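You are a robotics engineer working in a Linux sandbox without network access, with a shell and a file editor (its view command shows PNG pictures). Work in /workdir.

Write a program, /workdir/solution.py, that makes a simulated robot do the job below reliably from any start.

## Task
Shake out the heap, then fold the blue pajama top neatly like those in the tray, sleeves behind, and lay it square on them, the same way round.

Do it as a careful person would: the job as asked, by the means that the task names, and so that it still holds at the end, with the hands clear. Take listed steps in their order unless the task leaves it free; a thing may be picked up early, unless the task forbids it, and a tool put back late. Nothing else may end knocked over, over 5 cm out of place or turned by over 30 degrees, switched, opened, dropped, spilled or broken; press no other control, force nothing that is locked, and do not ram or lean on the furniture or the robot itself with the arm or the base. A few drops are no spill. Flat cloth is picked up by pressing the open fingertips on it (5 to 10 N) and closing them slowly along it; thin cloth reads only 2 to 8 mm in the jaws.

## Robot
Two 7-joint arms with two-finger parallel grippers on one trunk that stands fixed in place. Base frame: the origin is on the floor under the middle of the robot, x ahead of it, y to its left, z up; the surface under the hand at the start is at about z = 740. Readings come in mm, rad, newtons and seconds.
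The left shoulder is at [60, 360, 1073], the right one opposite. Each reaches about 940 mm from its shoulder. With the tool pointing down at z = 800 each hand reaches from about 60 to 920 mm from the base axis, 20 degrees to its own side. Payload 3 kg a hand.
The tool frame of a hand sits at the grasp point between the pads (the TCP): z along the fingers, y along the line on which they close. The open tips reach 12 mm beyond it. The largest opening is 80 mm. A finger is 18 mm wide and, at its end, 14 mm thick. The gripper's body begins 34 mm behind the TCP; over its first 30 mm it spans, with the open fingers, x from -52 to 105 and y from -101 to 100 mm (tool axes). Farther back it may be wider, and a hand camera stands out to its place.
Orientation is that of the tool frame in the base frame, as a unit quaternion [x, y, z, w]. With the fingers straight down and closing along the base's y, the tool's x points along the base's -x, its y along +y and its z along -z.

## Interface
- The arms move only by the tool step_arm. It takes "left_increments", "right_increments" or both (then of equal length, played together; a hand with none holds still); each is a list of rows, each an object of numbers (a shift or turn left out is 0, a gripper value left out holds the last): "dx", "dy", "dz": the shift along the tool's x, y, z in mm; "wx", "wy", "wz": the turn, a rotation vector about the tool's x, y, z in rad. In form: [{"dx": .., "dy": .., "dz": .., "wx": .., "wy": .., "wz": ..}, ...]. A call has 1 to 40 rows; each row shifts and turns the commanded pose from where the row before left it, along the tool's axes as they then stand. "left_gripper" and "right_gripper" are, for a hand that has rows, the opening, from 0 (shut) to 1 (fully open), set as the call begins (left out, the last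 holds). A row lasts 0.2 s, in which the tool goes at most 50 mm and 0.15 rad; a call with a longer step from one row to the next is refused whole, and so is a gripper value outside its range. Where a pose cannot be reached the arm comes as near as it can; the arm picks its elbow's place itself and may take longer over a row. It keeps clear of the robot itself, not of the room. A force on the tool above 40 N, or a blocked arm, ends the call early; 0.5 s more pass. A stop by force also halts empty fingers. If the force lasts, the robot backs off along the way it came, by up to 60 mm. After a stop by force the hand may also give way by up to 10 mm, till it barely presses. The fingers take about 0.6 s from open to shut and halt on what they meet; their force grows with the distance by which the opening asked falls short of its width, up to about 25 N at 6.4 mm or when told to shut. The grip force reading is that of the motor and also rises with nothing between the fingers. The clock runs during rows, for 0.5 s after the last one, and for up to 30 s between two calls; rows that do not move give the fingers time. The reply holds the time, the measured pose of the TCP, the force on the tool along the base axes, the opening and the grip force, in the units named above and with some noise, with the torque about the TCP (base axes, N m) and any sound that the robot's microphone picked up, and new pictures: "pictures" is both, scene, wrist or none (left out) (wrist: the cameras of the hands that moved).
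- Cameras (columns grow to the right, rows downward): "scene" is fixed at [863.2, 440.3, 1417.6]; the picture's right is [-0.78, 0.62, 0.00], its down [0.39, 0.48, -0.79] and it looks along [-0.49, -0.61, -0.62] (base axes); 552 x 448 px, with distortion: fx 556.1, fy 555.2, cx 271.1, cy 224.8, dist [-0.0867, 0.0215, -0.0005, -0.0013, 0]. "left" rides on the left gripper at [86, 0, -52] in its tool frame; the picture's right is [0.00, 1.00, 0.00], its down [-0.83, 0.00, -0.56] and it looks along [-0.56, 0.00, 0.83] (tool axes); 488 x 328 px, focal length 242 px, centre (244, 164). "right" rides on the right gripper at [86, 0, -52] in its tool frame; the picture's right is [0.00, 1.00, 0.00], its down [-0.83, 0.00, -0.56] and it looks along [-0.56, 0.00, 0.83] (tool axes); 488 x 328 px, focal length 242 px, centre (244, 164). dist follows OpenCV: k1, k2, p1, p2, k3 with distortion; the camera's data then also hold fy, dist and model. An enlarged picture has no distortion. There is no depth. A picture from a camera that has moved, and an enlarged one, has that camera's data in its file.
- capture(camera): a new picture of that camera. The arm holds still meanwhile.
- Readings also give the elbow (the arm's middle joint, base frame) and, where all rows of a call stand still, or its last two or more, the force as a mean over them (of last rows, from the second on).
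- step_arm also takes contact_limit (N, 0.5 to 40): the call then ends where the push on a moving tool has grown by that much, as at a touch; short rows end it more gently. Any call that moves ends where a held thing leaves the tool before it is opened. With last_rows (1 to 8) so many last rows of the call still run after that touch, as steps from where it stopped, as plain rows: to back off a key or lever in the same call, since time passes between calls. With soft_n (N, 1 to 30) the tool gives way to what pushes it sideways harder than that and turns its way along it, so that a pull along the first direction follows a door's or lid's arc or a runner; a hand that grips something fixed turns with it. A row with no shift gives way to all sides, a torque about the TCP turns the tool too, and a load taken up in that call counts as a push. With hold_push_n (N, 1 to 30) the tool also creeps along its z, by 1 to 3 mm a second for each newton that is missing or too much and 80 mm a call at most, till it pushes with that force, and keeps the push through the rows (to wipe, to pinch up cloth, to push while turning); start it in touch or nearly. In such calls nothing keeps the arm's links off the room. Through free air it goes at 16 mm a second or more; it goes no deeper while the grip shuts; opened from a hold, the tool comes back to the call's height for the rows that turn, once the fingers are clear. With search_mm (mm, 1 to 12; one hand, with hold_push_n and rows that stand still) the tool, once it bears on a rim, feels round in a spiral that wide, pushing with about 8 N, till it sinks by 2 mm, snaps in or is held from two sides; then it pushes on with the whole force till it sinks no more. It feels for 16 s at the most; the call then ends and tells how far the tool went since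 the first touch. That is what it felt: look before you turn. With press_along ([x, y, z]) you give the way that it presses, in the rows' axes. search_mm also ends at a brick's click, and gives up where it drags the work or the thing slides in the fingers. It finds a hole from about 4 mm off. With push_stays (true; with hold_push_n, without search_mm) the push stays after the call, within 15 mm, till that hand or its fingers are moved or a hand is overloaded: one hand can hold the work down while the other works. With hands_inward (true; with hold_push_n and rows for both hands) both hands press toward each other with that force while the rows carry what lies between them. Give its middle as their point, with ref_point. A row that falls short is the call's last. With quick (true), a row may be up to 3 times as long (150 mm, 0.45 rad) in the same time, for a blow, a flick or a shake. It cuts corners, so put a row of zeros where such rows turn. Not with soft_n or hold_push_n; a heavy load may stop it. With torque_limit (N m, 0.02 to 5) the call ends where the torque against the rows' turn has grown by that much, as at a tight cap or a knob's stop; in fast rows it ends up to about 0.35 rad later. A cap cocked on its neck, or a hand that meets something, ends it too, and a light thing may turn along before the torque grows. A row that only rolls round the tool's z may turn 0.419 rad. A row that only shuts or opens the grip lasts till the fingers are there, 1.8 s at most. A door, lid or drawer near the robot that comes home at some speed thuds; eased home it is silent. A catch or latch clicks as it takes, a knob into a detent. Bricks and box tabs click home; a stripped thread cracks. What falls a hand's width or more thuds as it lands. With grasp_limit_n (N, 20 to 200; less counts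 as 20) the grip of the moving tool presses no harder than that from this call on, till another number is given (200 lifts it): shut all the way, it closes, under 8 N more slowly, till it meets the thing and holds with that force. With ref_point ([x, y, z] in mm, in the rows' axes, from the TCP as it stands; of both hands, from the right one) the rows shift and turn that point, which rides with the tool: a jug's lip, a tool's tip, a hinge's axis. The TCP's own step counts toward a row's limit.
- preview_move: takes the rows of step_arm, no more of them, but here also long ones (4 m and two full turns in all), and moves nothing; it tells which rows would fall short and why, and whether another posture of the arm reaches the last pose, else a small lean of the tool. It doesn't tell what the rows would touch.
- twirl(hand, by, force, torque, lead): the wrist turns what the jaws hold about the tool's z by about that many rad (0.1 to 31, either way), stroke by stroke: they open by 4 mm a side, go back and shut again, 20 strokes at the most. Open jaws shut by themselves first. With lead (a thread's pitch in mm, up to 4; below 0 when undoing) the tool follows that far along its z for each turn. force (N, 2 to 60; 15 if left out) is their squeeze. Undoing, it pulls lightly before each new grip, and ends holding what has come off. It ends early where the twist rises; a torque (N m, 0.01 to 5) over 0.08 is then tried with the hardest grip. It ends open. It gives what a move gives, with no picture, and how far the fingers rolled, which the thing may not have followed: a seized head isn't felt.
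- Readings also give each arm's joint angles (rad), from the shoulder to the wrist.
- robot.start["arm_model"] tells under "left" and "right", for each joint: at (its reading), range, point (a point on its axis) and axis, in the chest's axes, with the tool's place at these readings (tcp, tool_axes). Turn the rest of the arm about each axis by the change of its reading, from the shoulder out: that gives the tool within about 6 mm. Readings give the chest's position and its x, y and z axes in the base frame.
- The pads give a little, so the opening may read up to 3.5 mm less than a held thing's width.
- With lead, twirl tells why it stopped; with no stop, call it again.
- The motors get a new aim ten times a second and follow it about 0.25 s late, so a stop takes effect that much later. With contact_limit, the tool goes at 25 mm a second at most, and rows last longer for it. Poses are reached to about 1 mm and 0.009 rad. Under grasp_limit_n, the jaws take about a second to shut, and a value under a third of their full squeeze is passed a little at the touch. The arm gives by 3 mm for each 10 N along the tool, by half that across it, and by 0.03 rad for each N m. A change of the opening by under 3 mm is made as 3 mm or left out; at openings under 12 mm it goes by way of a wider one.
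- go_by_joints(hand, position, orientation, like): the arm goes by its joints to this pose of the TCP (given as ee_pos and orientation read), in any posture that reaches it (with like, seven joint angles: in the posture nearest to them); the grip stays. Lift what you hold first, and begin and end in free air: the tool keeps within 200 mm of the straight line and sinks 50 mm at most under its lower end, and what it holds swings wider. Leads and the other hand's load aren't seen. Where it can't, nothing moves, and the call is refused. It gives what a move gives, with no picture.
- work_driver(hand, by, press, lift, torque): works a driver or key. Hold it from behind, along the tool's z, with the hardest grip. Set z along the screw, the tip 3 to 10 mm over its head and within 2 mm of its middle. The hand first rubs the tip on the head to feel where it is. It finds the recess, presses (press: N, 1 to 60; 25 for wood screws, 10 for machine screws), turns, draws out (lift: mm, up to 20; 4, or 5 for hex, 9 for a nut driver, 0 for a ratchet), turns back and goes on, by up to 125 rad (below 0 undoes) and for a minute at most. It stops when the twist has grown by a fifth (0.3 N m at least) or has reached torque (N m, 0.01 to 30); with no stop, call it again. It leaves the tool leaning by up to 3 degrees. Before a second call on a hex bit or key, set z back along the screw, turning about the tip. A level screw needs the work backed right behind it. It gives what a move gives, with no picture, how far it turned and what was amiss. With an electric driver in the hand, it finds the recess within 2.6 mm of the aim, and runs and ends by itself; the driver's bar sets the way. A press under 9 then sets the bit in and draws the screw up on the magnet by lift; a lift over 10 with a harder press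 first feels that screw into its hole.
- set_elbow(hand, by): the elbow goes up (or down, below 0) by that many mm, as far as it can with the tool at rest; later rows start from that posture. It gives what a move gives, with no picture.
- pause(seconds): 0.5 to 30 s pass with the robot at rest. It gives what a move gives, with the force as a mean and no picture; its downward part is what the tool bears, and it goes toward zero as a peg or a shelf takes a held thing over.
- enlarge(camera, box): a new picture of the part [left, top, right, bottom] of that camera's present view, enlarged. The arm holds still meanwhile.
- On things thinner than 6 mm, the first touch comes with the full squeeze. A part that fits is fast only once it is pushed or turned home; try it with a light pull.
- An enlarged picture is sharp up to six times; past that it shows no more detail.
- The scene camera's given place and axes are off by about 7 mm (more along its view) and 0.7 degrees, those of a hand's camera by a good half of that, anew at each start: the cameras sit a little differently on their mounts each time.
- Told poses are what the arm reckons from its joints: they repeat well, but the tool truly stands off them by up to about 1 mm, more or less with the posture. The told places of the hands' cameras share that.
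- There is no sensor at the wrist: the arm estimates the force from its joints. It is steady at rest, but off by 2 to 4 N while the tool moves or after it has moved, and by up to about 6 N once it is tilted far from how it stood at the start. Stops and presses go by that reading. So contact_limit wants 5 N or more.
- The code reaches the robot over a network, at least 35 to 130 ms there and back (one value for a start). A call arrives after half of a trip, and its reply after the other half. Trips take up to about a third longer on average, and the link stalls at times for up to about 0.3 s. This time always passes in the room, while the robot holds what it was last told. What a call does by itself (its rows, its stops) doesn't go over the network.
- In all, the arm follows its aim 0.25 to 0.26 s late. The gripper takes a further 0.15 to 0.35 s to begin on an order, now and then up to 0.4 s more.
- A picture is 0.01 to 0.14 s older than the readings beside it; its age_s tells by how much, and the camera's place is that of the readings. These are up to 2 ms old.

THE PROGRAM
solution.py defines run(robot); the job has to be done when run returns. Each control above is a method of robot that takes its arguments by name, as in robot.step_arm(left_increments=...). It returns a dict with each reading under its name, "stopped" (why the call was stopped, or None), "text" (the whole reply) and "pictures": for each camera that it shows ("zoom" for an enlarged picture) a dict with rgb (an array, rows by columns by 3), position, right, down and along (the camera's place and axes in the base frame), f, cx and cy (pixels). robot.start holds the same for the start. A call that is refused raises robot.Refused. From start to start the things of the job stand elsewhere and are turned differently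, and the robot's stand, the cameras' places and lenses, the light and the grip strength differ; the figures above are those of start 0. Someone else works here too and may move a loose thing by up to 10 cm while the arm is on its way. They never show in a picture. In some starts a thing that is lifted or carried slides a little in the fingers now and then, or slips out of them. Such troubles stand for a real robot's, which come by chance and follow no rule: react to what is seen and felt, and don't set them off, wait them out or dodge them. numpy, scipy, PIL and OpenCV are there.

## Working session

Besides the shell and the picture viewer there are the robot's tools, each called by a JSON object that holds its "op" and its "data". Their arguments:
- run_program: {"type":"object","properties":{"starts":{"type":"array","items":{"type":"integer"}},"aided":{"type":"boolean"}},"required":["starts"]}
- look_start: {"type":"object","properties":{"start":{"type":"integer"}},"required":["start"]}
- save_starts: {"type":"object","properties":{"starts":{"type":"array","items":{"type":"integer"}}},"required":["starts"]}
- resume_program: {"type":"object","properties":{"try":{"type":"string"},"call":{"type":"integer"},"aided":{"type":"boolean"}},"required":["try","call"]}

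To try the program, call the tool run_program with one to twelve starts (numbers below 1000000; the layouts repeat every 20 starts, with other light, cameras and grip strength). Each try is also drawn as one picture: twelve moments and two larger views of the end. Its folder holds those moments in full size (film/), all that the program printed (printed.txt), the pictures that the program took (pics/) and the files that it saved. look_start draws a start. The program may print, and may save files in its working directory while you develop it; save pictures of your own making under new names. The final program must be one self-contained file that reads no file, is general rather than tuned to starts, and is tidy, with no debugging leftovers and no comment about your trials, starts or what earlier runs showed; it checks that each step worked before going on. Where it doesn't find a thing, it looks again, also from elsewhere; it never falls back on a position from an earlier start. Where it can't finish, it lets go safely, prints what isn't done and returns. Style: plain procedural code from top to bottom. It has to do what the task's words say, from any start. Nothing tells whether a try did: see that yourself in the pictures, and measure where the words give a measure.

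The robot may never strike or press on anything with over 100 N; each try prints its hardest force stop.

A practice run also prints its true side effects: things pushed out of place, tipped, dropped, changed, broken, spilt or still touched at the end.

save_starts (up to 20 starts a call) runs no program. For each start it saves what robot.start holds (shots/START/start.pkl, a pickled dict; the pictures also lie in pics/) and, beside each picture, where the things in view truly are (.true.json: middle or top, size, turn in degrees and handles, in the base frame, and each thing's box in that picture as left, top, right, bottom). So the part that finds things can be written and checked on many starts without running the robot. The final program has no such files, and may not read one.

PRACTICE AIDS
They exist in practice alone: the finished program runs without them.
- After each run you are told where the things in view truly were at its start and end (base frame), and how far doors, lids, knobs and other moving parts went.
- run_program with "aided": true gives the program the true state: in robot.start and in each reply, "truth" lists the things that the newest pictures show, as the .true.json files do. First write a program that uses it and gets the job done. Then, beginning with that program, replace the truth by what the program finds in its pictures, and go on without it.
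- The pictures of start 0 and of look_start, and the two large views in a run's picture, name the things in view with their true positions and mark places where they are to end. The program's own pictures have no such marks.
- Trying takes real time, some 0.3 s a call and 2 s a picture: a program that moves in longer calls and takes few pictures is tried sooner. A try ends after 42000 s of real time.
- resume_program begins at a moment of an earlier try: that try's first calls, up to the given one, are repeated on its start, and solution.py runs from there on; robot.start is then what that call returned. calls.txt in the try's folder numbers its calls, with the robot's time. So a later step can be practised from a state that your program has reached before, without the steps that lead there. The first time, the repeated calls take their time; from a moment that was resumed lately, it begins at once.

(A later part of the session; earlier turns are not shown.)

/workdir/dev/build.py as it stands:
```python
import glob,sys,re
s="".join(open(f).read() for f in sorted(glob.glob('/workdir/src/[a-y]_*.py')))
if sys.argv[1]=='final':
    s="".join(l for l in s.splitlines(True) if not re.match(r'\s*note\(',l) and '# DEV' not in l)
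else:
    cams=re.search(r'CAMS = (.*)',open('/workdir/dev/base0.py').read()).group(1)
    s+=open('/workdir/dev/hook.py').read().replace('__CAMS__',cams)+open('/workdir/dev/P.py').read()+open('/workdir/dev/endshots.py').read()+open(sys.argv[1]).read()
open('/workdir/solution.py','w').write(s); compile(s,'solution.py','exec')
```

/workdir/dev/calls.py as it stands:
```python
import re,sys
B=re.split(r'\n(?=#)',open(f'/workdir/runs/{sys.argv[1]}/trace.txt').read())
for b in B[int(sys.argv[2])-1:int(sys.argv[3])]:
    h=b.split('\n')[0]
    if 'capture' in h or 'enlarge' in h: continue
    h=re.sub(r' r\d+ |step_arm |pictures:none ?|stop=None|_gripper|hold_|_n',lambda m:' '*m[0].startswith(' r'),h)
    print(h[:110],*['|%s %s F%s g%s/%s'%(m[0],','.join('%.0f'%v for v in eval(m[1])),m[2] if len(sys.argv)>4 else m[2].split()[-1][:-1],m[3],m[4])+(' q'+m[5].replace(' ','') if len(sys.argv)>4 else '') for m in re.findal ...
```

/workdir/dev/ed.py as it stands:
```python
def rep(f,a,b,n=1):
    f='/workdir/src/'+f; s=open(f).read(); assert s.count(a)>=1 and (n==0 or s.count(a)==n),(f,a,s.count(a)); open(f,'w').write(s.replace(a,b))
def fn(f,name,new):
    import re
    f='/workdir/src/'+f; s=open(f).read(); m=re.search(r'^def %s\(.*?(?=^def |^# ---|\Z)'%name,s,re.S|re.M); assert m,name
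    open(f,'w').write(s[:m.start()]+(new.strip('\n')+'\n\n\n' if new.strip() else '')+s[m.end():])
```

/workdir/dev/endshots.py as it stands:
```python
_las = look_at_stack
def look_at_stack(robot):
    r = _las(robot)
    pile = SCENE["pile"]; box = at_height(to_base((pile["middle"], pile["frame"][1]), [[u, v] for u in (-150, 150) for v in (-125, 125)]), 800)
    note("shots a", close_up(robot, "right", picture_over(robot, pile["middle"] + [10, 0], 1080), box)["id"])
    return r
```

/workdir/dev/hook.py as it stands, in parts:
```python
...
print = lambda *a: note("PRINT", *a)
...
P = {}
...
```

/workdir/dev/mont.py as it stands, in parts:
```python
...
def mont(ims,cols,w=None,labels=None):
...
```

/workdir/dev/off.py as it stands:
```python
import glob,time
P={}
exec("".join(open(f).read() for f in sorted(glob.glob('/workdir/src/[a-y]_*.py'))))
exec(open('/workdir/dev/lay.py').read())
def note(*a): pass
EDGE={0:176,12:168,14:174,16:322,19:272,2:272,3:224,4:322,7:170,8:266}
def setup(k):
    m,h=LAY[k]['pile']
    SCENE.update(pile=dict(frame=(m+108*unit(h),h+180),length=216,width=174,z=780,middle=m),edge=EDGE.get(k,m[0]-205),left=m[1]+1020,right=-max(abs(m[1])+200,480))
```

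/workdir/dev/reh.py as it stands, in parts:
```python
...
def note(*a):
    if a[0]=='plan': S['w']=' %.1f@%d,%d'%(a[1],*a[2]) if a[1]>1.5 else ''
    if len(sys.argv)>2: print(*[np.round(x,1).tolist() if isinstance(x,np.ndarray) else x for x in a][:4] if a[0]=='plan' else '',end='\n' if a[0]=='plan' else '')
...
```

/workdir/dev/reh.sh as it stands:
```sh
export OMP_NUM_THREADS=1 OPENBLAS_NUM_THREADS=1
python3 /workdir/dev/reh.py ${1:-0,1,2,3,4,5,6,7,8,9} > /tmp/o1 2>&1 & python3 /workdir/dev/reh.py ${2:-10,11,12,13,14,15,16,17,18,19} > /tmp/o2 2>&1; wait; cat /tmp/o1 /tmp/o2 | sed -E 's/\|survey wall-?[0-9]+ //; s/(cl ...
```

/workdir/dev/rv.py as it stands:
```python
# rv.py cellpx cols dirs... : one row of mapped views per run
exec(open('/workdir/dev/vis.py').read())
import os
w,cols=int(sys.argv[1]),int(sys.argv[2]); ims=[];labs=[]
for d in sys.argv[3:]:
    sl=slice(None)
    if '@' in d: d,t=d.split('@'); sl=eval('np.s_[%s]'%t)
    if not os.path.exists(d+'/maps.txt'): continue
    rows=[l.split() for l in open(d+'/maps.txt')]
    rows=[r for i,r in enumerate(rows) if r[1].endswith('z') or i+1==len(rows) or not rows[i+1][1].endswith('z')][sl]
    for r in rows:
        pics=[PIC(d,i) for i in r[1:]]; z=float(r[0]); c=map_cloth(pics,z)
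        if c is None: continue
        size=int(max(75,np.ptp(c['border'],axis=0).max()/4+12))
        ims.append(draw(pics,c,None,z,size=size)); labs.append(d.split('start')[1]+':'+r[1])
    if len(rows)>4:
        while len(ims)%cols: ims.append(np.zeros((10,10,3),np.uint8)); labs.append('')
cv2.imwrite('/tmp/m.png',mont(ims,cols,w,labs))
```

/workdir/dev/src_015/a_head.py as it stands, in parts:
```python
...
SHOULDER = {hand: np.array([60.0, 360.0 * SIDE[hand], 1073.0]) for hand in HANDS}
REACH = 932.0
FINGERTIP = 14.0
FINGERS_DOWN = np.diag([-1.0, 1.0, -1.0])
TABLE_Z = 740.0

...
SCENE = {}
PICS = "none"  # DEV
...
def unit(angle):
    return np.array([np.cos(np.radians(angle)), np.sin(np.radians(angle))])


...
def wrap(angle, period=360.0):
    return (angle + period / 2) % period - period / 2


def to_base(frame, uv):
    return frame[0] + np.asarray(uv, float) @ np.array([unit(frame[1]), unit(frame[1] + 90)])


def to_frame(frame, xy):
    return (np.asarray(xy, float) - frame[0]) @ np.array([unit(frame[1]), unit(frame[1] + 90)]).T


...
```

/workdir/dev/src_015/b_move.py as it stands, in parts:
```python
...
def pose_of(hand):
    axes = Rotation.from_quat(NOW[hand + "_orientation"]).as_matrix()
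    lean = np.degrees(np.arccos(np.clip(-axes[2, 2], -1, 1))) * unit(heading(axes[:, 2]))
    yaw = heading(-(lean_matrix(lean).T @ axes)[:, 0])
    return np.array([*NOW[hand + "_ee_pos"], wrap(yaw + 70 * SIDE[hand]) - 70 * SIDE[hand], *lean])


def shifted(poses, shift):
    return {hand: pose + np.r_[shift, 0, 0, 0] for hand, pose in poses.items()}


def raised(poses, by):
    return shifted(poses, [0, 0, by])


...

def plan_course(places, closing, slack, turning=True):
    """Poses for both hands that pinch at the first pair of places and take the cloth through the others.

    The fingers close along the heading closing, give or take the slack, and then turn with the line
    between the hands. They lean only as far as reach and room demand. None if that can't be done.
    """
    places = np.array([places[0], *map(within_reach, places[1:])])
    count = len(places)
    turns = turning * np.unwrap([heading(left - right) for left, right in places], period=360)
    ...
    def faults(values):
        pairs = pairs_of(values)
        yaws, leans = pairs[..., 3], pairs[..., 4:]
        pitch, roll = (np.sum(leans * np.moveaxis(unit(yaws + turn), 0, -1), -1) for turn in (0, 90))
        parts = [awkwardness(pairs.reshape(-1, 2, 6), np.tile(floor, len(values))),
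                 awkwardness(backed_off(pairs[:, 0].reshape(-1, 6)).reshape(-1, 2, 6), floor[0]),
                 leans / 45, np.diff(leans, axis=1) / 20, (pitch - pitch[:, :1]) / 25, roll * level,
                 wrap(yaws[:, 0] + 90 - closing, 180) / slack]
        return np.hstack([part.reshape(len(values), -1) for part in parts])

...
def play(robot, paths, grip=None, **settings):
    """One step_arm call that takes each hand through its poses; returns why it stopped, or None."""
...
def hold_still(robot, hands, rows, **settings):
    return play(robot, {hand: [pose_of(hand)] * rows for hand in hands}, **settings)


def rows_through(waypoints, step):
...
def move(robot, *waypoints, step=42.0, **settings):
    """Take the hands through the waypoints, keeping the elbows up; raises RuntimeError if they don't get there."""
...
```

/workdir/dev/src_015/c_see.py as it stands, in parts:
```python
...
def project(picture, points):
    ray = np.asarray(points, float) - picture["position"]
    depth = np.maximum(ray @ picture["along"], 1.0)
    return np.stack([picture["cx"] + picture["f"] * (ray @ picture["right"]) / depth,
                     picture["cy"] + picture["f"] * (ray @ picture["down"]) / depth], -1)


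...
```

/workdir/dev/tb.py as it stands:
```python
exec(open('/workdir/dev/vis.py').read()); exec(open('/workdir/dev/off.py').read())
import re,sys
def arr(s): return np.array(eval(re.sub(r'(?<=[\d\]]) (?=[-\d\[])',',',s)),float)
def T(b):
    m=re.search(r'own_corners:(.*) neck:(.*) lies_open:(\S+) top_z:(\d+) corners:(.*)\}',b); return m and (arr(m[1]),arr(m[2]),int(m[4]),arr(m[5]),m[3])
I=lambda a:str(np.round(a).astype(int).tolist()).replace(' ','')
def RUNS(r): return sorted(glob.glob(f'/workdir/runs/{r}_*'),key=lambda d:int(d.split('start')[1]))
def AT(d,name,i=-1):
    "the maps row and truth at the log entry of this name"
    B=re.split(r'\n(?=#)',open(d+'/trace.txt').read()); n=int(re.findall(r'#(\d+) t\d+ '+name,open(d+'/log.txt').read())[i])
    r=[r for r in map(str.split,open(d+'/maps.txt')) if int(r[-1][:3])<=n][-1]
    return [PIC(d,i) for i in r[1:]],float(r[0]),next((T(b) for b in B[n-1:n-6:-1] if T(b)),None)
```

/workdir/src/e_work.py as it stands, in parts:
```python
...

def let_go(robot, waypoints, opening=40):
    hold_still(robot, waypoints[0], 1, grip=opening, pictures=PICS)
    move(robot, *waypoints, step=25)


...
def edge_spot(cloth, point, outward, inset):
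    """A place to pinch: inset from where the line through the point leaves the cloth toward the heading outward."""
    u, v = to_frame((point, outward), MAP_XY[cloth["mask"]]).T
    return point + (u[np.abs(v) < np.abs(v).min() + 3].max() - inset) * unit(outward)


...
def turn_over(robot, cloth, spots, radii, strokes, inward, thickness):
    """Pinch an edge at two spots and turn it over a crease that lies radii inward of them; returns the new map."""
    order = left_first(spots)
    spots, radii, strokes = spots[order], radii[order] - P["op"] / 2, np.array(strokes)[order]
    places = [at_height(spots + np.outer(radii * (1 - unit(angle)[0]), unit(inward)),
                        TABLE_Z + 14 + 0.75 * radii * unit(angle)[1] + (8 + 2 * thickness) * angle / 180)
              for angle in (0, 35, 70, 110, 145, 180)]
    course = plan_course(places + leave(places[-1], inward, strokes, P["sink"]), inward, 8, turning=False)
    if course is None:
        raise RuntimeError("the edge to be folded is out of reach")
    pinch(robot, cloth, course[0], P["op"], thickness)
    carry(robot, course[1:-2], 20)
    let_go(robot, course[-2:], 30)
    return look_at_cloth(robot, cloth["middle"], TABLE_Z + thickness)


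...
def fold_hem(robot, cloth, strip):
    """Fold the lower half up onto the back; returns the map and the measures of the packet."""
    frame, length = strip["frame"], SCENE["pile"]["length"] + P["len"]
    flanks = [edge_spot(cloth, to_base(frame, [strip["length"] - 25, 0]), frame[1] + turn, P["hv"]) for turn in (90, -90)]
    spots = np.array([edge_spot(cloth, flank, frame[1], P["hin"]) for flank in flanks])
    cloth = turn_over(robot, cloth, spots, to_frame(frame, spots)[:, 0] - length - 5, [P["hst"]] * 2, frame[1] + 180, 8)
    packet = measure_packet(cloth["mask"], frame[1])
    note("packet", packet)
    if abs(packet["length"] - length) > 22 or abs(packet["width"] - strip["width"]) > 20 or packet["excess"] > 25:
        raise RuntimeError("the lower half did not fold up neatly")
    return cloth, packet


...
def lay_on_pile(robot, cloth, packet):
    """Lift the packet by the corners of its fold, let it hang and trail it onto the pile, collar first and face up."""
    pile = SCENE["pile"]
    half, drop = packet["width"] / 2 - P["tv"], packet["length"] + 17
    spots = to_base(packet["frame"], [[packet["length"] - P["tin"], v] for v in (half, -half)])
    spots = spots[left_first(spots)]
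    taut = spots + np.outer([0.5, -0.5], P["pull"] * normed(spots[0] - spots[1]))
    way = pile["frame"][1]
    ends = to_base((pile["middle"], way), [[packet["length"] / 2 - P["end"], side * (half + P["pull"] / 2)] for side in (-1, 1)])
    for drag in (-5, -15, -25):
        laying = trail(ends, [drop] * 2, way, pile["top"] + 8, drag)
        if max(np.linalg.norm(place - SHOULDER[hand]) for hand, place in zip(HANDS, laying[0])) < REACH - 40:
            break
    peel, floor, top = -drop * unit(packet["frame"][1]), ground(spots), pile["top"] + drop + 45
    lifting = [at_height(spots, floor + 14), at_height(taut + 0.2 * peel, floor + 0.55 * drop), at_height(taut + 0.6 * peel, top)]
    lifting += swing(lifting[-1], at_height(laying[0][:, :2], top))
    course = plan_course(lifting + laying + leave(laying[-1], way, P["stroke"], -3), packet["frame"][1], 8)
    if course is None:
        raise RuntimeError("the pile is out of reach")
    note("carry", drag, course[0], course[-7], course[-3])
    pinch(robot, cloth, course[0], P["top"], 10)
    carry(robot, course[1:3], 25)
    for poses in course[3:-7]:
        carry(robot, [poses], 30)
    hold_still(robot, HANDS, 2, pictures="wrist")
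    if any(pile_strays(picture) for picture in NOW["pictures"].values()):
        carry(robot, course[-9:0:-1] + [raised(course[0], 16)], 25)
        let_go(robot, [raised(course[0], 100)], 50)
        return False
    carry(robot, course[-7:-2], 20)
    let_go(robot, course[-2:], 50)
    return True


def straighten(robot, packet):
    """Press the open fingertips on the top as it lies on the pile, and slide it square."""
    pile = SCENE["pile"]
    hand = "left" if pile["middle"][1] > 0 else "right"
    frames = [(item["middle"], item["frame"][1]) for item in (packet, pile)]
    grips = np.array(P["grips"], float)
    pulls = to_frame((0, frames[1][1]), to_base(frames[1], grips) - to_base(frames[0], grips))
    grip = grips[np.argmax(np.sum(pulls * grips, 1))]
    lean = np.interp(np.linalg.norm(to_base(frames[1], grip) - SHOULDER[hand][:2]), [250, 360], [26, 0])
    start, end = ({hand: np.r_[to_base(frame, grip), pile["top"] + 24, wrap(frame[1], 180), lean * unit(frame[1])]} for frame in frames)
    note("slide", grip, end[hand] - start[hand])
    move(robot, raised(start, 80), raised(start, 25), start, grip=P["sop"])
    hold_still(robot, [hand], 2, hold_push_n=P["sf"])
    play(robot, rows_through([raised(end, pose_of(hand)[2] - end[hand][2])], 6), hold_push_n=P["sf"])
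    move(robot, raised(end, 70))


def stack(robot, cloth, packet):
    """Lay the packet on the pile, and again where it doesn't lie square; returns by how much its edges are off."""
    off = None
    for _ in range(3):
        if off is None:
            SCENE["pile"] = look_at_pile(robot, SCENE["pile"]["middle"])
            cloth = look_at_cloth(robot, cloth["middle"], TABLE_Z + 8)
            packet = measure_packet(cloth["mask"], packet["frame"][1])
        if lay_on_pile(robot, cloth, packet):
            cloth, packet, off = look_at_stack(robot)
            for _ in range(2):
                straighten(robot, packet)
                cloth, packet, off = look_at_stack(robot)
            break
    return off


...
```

View /tmp/m.png

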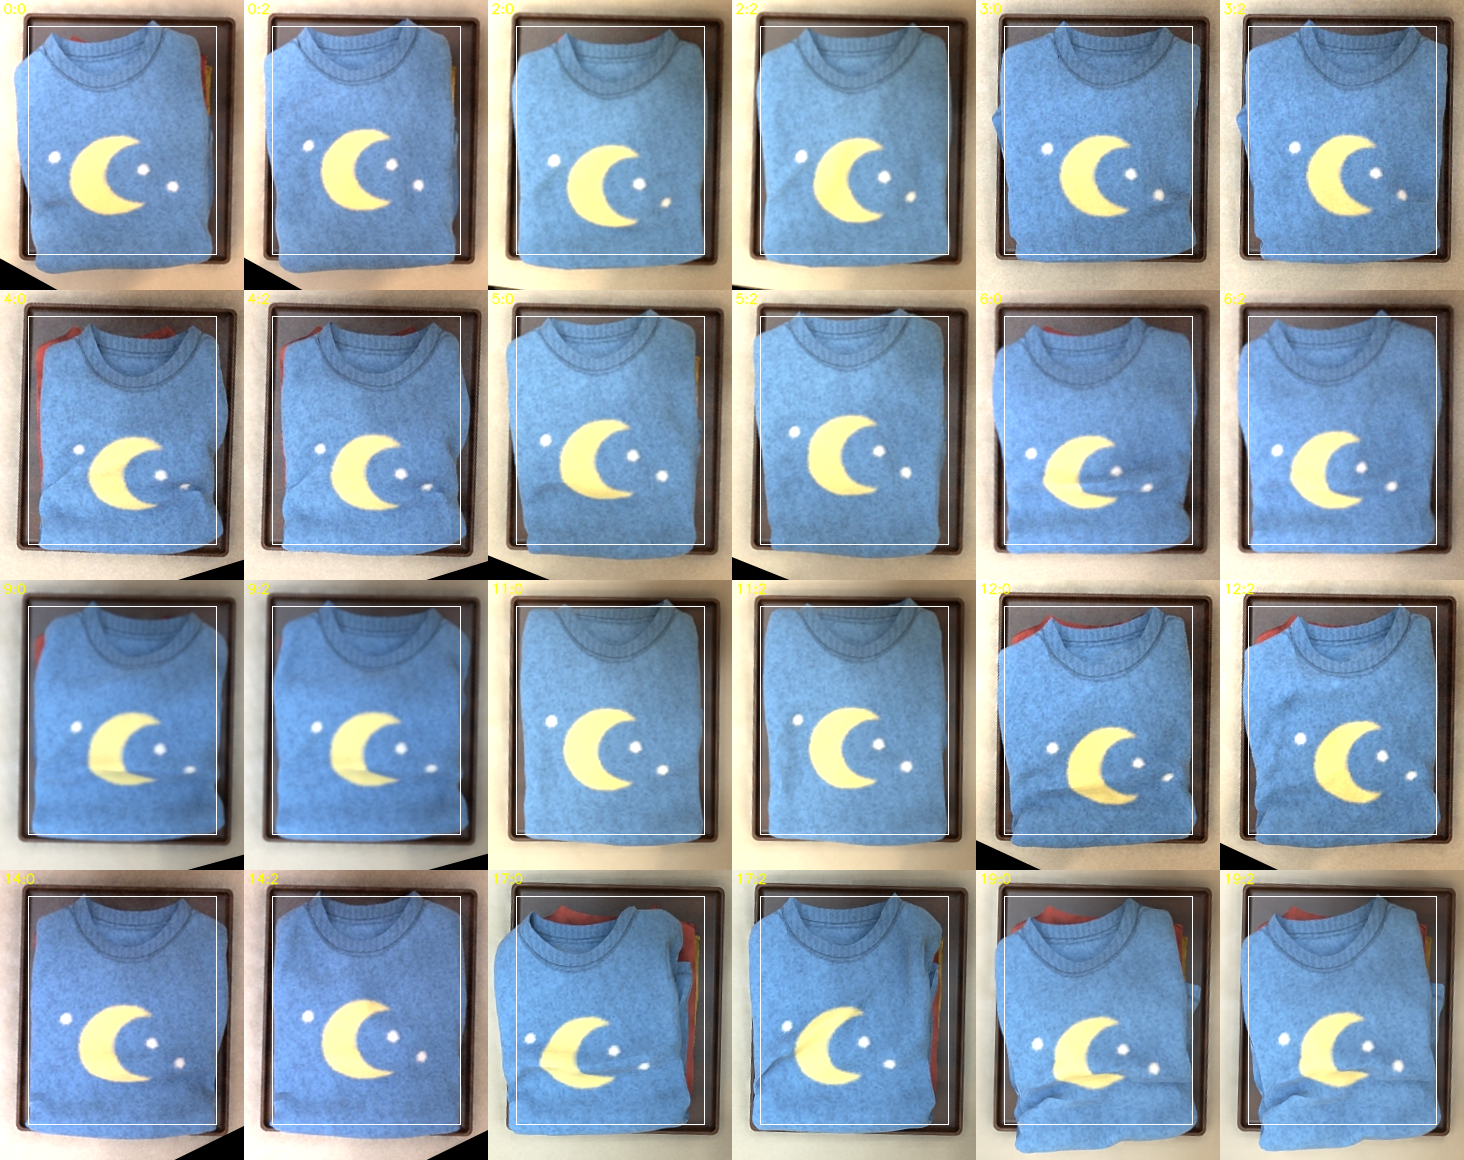

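```bash
cd /workdir/runs; python3 - <<'E'
exec(open('/workdir/dev/tb.py').read())
for d in RUNS('016'):
    B=re.split(r'\n(?=#)',open(d+'/trace.txt').read()); log=open(d+'/log.txt').read()
    o=d.split('start')[1]+' '+re.search(r'tag:([^ }]*)',log)[1]+' top'+re.search(r'fill:\S+ top:(\d+)',log)[1]
    for n in re.findall(r'#(\d+) t\d+ slide',log):
        o+=' |'
        for b in B[int(n):int(n)+4]:
            m=re.search(r'^\s+r (\[.*?\]) F(\[.*?\])',b,re.M)
            if eval(m[1])[2]<850: o+=' %.0f%s'%(eval(m[1])[2],I(arr(m[2])))
    print(o)
E
python3 ../dev/sk2.py 016 | cut -c1-50,100-200; python3 ../dev/rv.py 200 8 016_start19@-9:-3 016_start17@-9:-3 016_start4@-9:-3 016_start11@-9:-3
```

```text
0 48/0/3.5 top787 | 813[1,1,2] 813[1,-2,1] 811[0,1,3] | 812[1,-1,1] 811[1,-2,2] 810[0,3,3]
2 48/1/3.5 top791 | 815[-2,1,2] 814[-1,0,2] 814[-3,0,2] | 815[0,0,1] 814[1,0,1] 814[0,0,0]
3 48/2/3.5 top789 | 813[1,-1,1] 812[0,0,1] 811[0,1,1] | 813[0,0,2] 812[0,0,2] 812[0,0,3]
4 50/2/3.5 top791 | 816[0,3,0] 813[-1,4,0] 809[-2,0,0] | 814[-2,2,0] 812[0,0,2] 810[-1,1,0]
5 48/0/6 top789 | 815[1,-2,3] 814[0,-2,4] 814[1,-2,4] | 815[0,1,3] 814[0,1,4] 814[0,2,3]
6 48/1/6 top792 | 817[-2,1,-1] 813[-1,0,2] 811[-2,1,1] | 817[-2,1,-1] 811[-2,-1,0] 810[-2,0,0]
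9 48/2/6 top792 | 815[1,-1,0] 812[1,0,1] 809[1,0,1] | 816[0,0,0] 812[-1,1,1] 809[-1,-1,1]
11 50/0/3.5 top785 | 811[0,-3,4] 811[0,-4,4] 811[-1,-3,5] | 811[1,-2,4] 811[2,-3,5] 812[1,-4,3]
12 50/0/6 top791 | 817[-1,0,0] 812[0,0,1] 810[-5,-1,4] | 816[0,1,-1] 812[0,2,2] 810[-5,1,6]
14 50/1/3.5 top786 | 812[0,0,0] 810[-1,0,0] 807[0,-1,1] | 812[1,1,0] 810[1,2,1] 809[0,1,-1]
17 50/1/6 top789 | 816[-1,-3,2] 814[-1,-1,2] 810[0,-1,0] | 815[0,-1,1] 813[0,-1,3] 810[1,1,1]
19 50/2/6 top793 | 817[0,-1,-2] 810[1,-1,-1] 805[-1,1,-1] | 817[0,-1,-1] 812[0,1,-1] 806[0,-1,0]
016 0 table,hang,start,laid [2,4,0,19] roll [[-6,1ad 1.6 end [-98,-5] neck u 199 225
016 2 table,hang,start,laid [-8,-15,0,-12] roll [[ead 1.4 end [-96,-1] neck u 193 218
016 3 table,hang,start,laid [-5,-15,-1,-20] roll [] head 1.9 end [-97,-4] neck u 202 220
016 4 table,hang,start,laid [-12,-17,-1,-16] roll 6]] head 0.7 end [-87,-6] neck u 181 208
016 5 table,hang,start,laid [9,10,0,11] roll [[-4,ad 1.1 end [-101,-4] neck u 208 229
016 6 table,hang,start,laid [3,-10,-2,4] roll [[11head 2.2 end [-87,-2] neck u 183 215
016 9 table,hang,start,laid [-6,-16,0,-25] roll [[]] head 1.7 end [-91,-2] neck u 192 215
016 11 table,hang,start,laid [12,-1,0,-9] roll [[-] head 1.7 end [-100,-3] neck u 215 237
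016 12 table,hang,start,laid [-18,-18,1,-8] roll []] head 1.8 end [-87,-2] neck u 181 211
016 14 table,hang,start,laid [-2,-5,1,-15] roll [[] head 0.6 end [-95,0] neck u 196 212
016 17 table,hang,start,laid [2,5,1,19] roll [[-4,ad 0.8 end [-89,5] neck u 175 210
016 19 table,hang,start,laid [-6,6,-1,17] roll [[-head 0.9 end [-94,-5] neck u 183 219
[ 0.4   0.82  0.05  1.   -0.66 -0.6   0.66 -0.26 -
```

View /tmp/m.png

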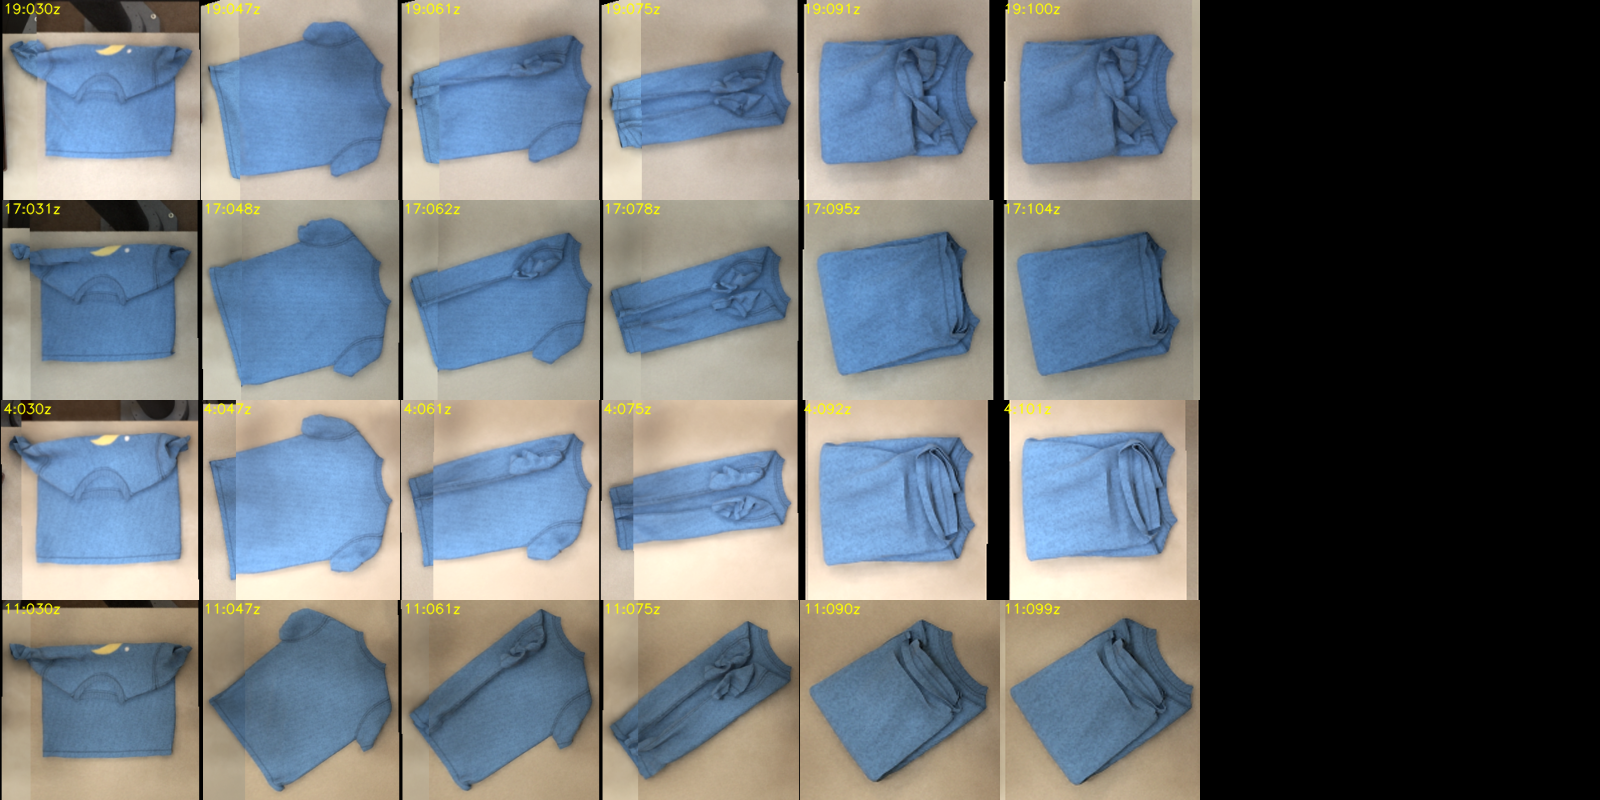

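```bash
cd /workdir/runs; python3 ../dev/calls.py 016_start19 77 89; python3 ../dev/calls.py 016_start4 77 90; python3 - <<'E'
exec(open('/workdir/dev/tb.py').read())
ims=[];labs=[]
for d in RUNS('016')+RUNS('015'):
    log=open(d+'/log.txt').read()
    m=re.findall(r'#(\d+) t\d+ packet \{frame:\[(\[.*?\]) (\S+)\].*length:(\d+) width:(\d+)',log)[0]; f=(arr(m[1]),float(m[2]))
    p,z,t=AT(d,'packet',0); p=p[0]
    XY=to_base(f,np.stack(np.meshgrid(np.arange(-10,240.,1.15),np.arange(-105,105.,1.15),indexing='ij'),-1)); q=project(p,np.dstack([XY,np.full(XY.shape[:2],758)])).astype(np.float32)
    im=cv2.remap(p['rgb'],q[...,0],q[...,1],cv2.INTER_LINEAR)[...,::-1]; ims.append(np.clip(im*(200/np.median(im[80:180,60:130,0])),0,255).astype(np.uint8).copy())
    B=re.split(r'\n(?=#)',open(d+'/trace.txt').read()); i=max(i for i in range(int(m[0])) if 'hold_push' in B[i])
    labs.append(d.split('start')[1]+' '+m[2]+' '+'/'.join(re.findall(r'gap (\S+)',B[i+1])))
cv2.imwrite('/tmp/m.png',mont(ims,8,None,labs))
E
```

```text
#77 t126.6 11 {left:0.40 right:0.40}  |l 688,21,868 F-0.70 g32.0/0.0 |r 510,-13,869 F-2.30 g31.6/0.1
#78 t128.1 set_elbow 0 {hand:left by:200}  |l 687,20,868 F-0.60 g32.0/0.1 |r 510,-13,869 F-1.90 g31.6/0.0
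#81 t129.9 4 {}  |l 665,13,762 F0.30 g32.0/0.1 |r 536,-8,761 F-1.10 g31.6/0.0
#82 t130.9 2 {push:7 left:0.40 right:0.40}  |l 666,12,761 F6 g32.0/0.4 |r 538,-7,758 F0.70 g31.6/0.0
#83 t131.9 2 {push:7 left:0.40 right:0.40}  |l 666,12,760 F7 g32.0/0.5 |r 538,-7,757 F4 g31.6/0.0
#84 t137.6 1 {push:7 left:0 right:0}  |l 665,13,760 F8 g1.6/43.9 |r 539,-6,757 F6 g4.2/10.0
#85 t143.1 24 {left:0 right:0}  |l 608,336,771 F-0.90 g1.6/44.3 |r 478,307,773 F-2.30 g4.0/9.1
#86 t144.4 1 {left:0.38 right:0.38}  |l 608,337,772 F-0.70 g30.4/0.0 |r 478,307,772 F-1.50 g29.8/0.1
#87 t146.2 6 {}  |l 620,378,853 F-1.90 g30.4/0.0 |r 455,336,853 F-2.10 g30.0/0.1
#88 t149.4 12 {left:1.00 right:1.00}  |l 560,295,1170 F0.40 g79.6/0.0 |r 560,-34,1171 F-3 g80.0/0.1
#77 t127.5 12 {left:0.40 right:0.40}  |l 711,-53,869 F0.40 g32.3/0.0 |r 546,-100,869 F-1.80 g32.3/0.1
#80 t129.4 4 {}  |l 695,-66,761 F-4 g32.3/0.1 |r 566,-92,761 F0.20 g32.3/0.1
#81 t130.5 2 {push:7 left:0.40 right:0.40}  |l 695,-67,758 F5 g32.6/0.6 |r 568,-90,758 F2.30 g32.3/0.1
#82 t131.5 2 {push:7 left:0.40 right:0.40}  |l 695,-68,758 F8 g32.8/1.7 |r 568,-90,758 F5 g32.3/0.2
#83 t133.7 1 {push:7 left:0 right:0}  |l 694,-68,758 F9 g1.8/28.2 |r 569,-89,758 F6 g4.2/28.0
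#84 t139.9 24 {left:0 right:0}  |l 639,269,789 F-0.30 g1.8/28.3 |r 511,242,787 F-2.20 g4.0/28.0
#85 t141.1 set_elbow 0 {hand:left by:200}  |l 639,269,789 F-2.10 g1.8/28.0 |r 512,242,788 F0.30 g4.0/27.9
#86 t141.9 1 {left:0 right:0}  |l 640,277,777 F-3 g1.8/28.0 |r 511,252,777 F1.00 g4.0/28.0
#87 t143.2 1 {left:0.38 right:0.38}  |l 640,278,777 F-3 g29.7/0.1 |r 511,252,777 F0 g29.9/0.0
#88 t145.2 6 {}  |l 656,316,851 F-1.90 g29.7/0.1 |r 489,282,853 F-2.40 g29.9/0.1
#89 t148.0 11 {left:1.00 right:1.00}  |l 561,285,1170 F-2.50 g79.4/0.0 |r 560,-44,1171 F-1.50 g80.1/0.1
```

View /tmp/m.png

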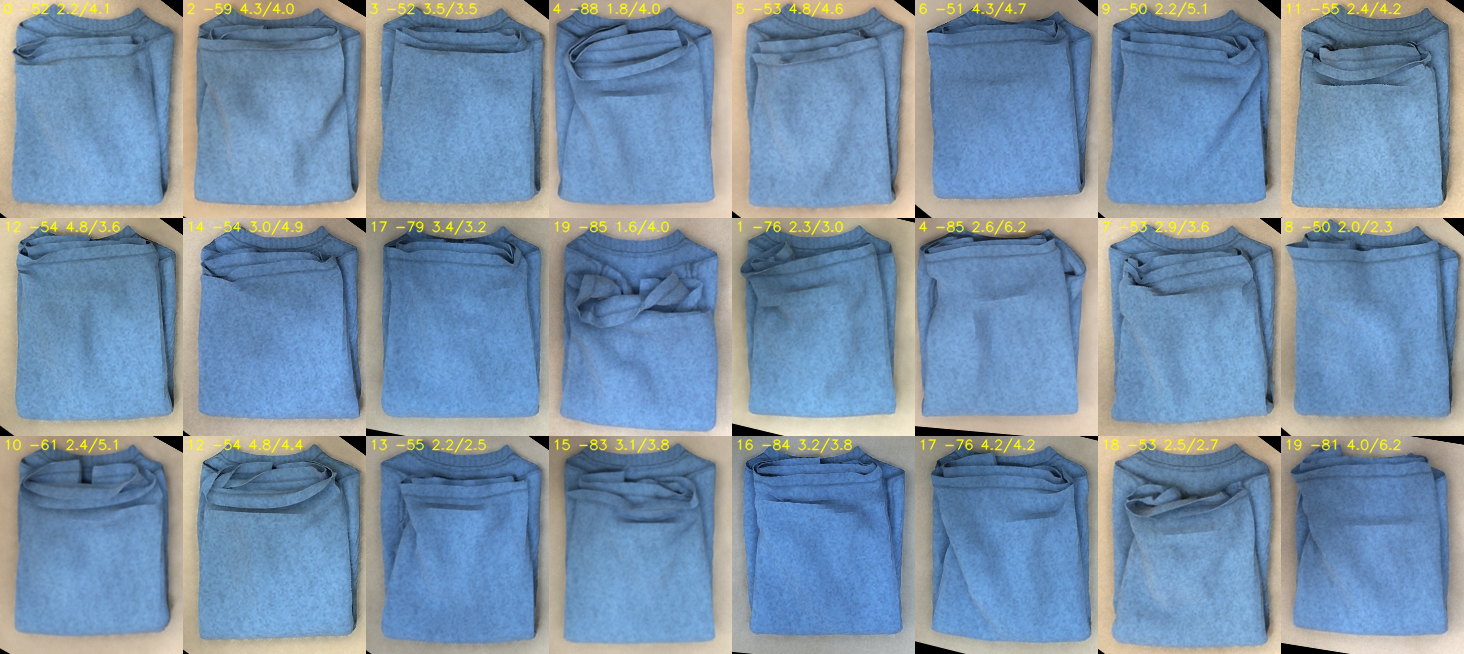

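```bash
cd /workdir; python3 - <<'E'
exec(open('dev/ed.py').read())
rep('b_move.py','def plan_course(places, closing, slack, turning=True):','def plan_course(places, closing, slack, turning=True, tilt=0):')
rep('b_move.py','''        pitch, roll = (np.sum(leans * np''','''        pitch, roll = (np.sum((leans - tilt * np.outer(np.arange(count) == 0, unit(closing))[:, None]) * np''')
rep('e_work.py','''def let_go(robot, waypoints, opening=40):
    hold_still(robot, waypoints[0], 1, grip=opening, pictures=PICS)
    move(robot, *waypoints, step=25)''','''def let_go(robot, waypoints, opening=40, wider=None):
    hold_still(robot, waypoints[0], 1, grip=opening, pictures=PICS)
    move(robot, *waypoints, step=14 if wider else 25, grip=wider)''')
rep('e_work.py','''radii[order] - P["op"] / 2,''','''radii[order] - P["op" if thickness < 6 else "hop"] / 2,''')
rep('e_work.py','''inward, 8, turning=False)''','''inward, 8, turning=False, tilt=P["stilt" if thickness < 6 else "htilt"])''')
rep('e_work.py','''course[0], P["op"], thickness)''','''course[0], P["op" if thickness < 6 else "hop"], thickness)''')
rep('e_work.py','''    let_go(robot, course[-2:], 30)''','''    let_go(robot, course[-2:], P["frel"])''')
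rep('e_work.py','''P["stroke"], -3), packet["frame"][1], 8)''','''P["stroke"], -3), packet["frame"][1] + 180, 8, tilt=P["ptilt"])''')
rep('e_work.py','''    let_go(robot, course[-2:], 50)
    return True''','''    let_go(robot, course[-2:], *P["rel"])
    return True''')
fn('e_work.py','straighten','''
def straighten(robot, packet):
    """Press the open fingertips on the top as it lies on the pile, and stroke it smooth toward its collar."""
    pile = SCENE["pile"]
    hand, way = "left" if pile["middle"][1] > 0 else "right", pile["frame"][1]
    spot = to_base(packet["frame"], [P["su"], 0])
    aside = to_frame(pile["frame"], spot)[1]
    lean = np.interp(np.linalg.norm(spot - SHOULDER[hand][:2]), [250, 360], [26, 0])
    start = {hand: np.r_[spot, pile["top"] + 21, wrap(way, 180), lean * unit(way)]}
    stroke = to_base((0, way), [-P["sd"], -2 * aside])
    note("slide", spot, np.r_[stroke, 0, 0])
    move(robot, raised(start, 80), raised(start, 25), start, grip=P["sop"])
    hold_still(robot, [hand], 3, hold_push_n=P["sf"])
    end = shifted({hand: pose_of(hand)}, [*stroke, 0])
    play(robot, rows_through([end], 6), hold_push_n=P["sf"])
    move(robot, raised(end, 70))
''')
rep('e_work.py','for _ in range(2):\n                straighten','for _ in range(1):\n                straighten')
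E
cat > dev/P.py <<'E'
BASE = dict(half=-1, taper=18, tv=24, pull=6, sin=14, op=32, stilt=0, hin=15, hv=22, hop=32, htilt=0, frel=30, len=4, cst=0, hst=35, sink=4, tin=5, top=48, ptilt=0, end=18, stroke=10, rel=(50,), sop=78, sf=6, su=70, sd=18, tries=1)
E
cat > dev/v10.py <<'E'
def variant(k):
    i = [1, 4, 7, 8, 10, 12, 13, 15, 16, 17, 18, 19].index(k)
    hin, hop, htilt = [(15, 32, 0), (15, 32, 6), (26, 32, 0), (10, 44, 5)][i % 4]
    rel, stroke = [((20,), 8), ((20,), 22), ((18, 50), 32)][i % 3]; ptilt = [0, 8][i // 6]
    return dict(BASE, hin=hin, hop=hop, htilt=htilt, rel=rel, stroke=stroke, ptilt=ptilt, frel=20, hst=30, tag=f"h{hin}/{hop}/{htilt},r{stroke},t{ptilt}")
E
sed -i 's/ptilt=0/ptilt=8/; s/htilt=0/htilt=6/' dev/P.py; bash dev/reh.sh | cut -c1-200 | grep -E "FAIL|Error| [6-9]\.[0-9]@"; python3 dev/build.py dev/v10.py
```

```text
1 [528. 388.] -78.0  |f2 6.0@0,28  q477 
2 [432. 280.] -60.0  |f-2 7.3@0,10 clear-39 joint-163 q4-152 low4 sw-164 err-5 |stack 1.5@0,7 joint-141 q4-130 |end joint-156 q4-145
4 [540. 328.] -78.0  |f2 6.8@0,10 clear2 q451 sw-33 err-13 |stack 2.5@0,24 clear1
5 [444. 292.] -63.0  |f-2 7.1@0,10 clear-67 joint-155 q4-144 sw-164 err-5 |stack 1.6@11,28 clear3 joint-141 q4-130 |end joint-153 q4-143
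6 [444. 292.] -63.0  |f-2 7.1@0,10 clear-39 joint-155 q4-144 sw-163 err-5 |stack 1.7@0,7 joint-141 q4-130 |end joint-152 q4-142
15 [540. 352.] -78.0  |f2 6.3@0,10 clear-60 joint-117 q4-107 sw-171 err-7 |stack 2.7@0,24 clear-1 joint-141 q4-130 |end joint-149 q4-139
16 [540. 328.] -78.0  |f2 6.8@0,10 clear2 q450 sw-32 err-13 
19 [516. 412.] -75.0  |f1 3.8@0,3  |f2 8.6@0,28 clear2 low13 
```

```bash
cd /workdir; python3 - <<'E'
exec(open('dev/ed.py').read())
rep('e_work.py','''    spots = np.array([edge_spot(cloth, flank, frame[1], P["hin"]) for flank in flanks])''','''    half = max(np.linalg.norm(flanks[0] - flanks[1]), HANDS_APART) / 2
    spots = np.array([edge_spot(cloth, to_base((np.mean(flanks, 0), frame[1]), [0, v]), frame[1], P["hin"]) for v in (half, -half)])''')
rep('e_work.py','''half, drop = packet["width"] / 2 - P["tv"], packet''','''half, drop = max(packet["width"] / 2 - P["tv"], HANDS_APART / 2), packet''')
rep('a_head.py','FINGERTIP = 14.0\n','FINGERTIP = 14.0\nHANDS_APART = 120.0\n')
E
bash dev/reh.sh | cut -c1-200 | grep -E "FAIL|Error|sw-1| [6-9]\.[0-9]@"; python3 dev/build.py dev/v10.py
```

```text
15 [540. 352.] -78.0  |f2 4.0@0,0 clear-92 joint-117 q4-107 sw-172 err-3 |stack 2.7@0,24 clear-1 joint-141 q4-130 |end joint-149 q4-139
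17 [492. 364.] -72.0  |f-2 6.0@0,28  q478 
19 [516. 412.] -75.0  |f1 3.8@0,3  |f2 7.6@0,28 clear-2 
```

```bash
cd /workdir; sed -i 's/\[1, 4, 7, 8, 10, 12, 13, 15, 16, 17, 18, 19\]/[1, 7, 4, 8, 15, 10, 16, 12, 17, 13, 19, 18]/' dev/v10.py; python3 dev/build.py dev/v10.py
```

```text
(no output)
```

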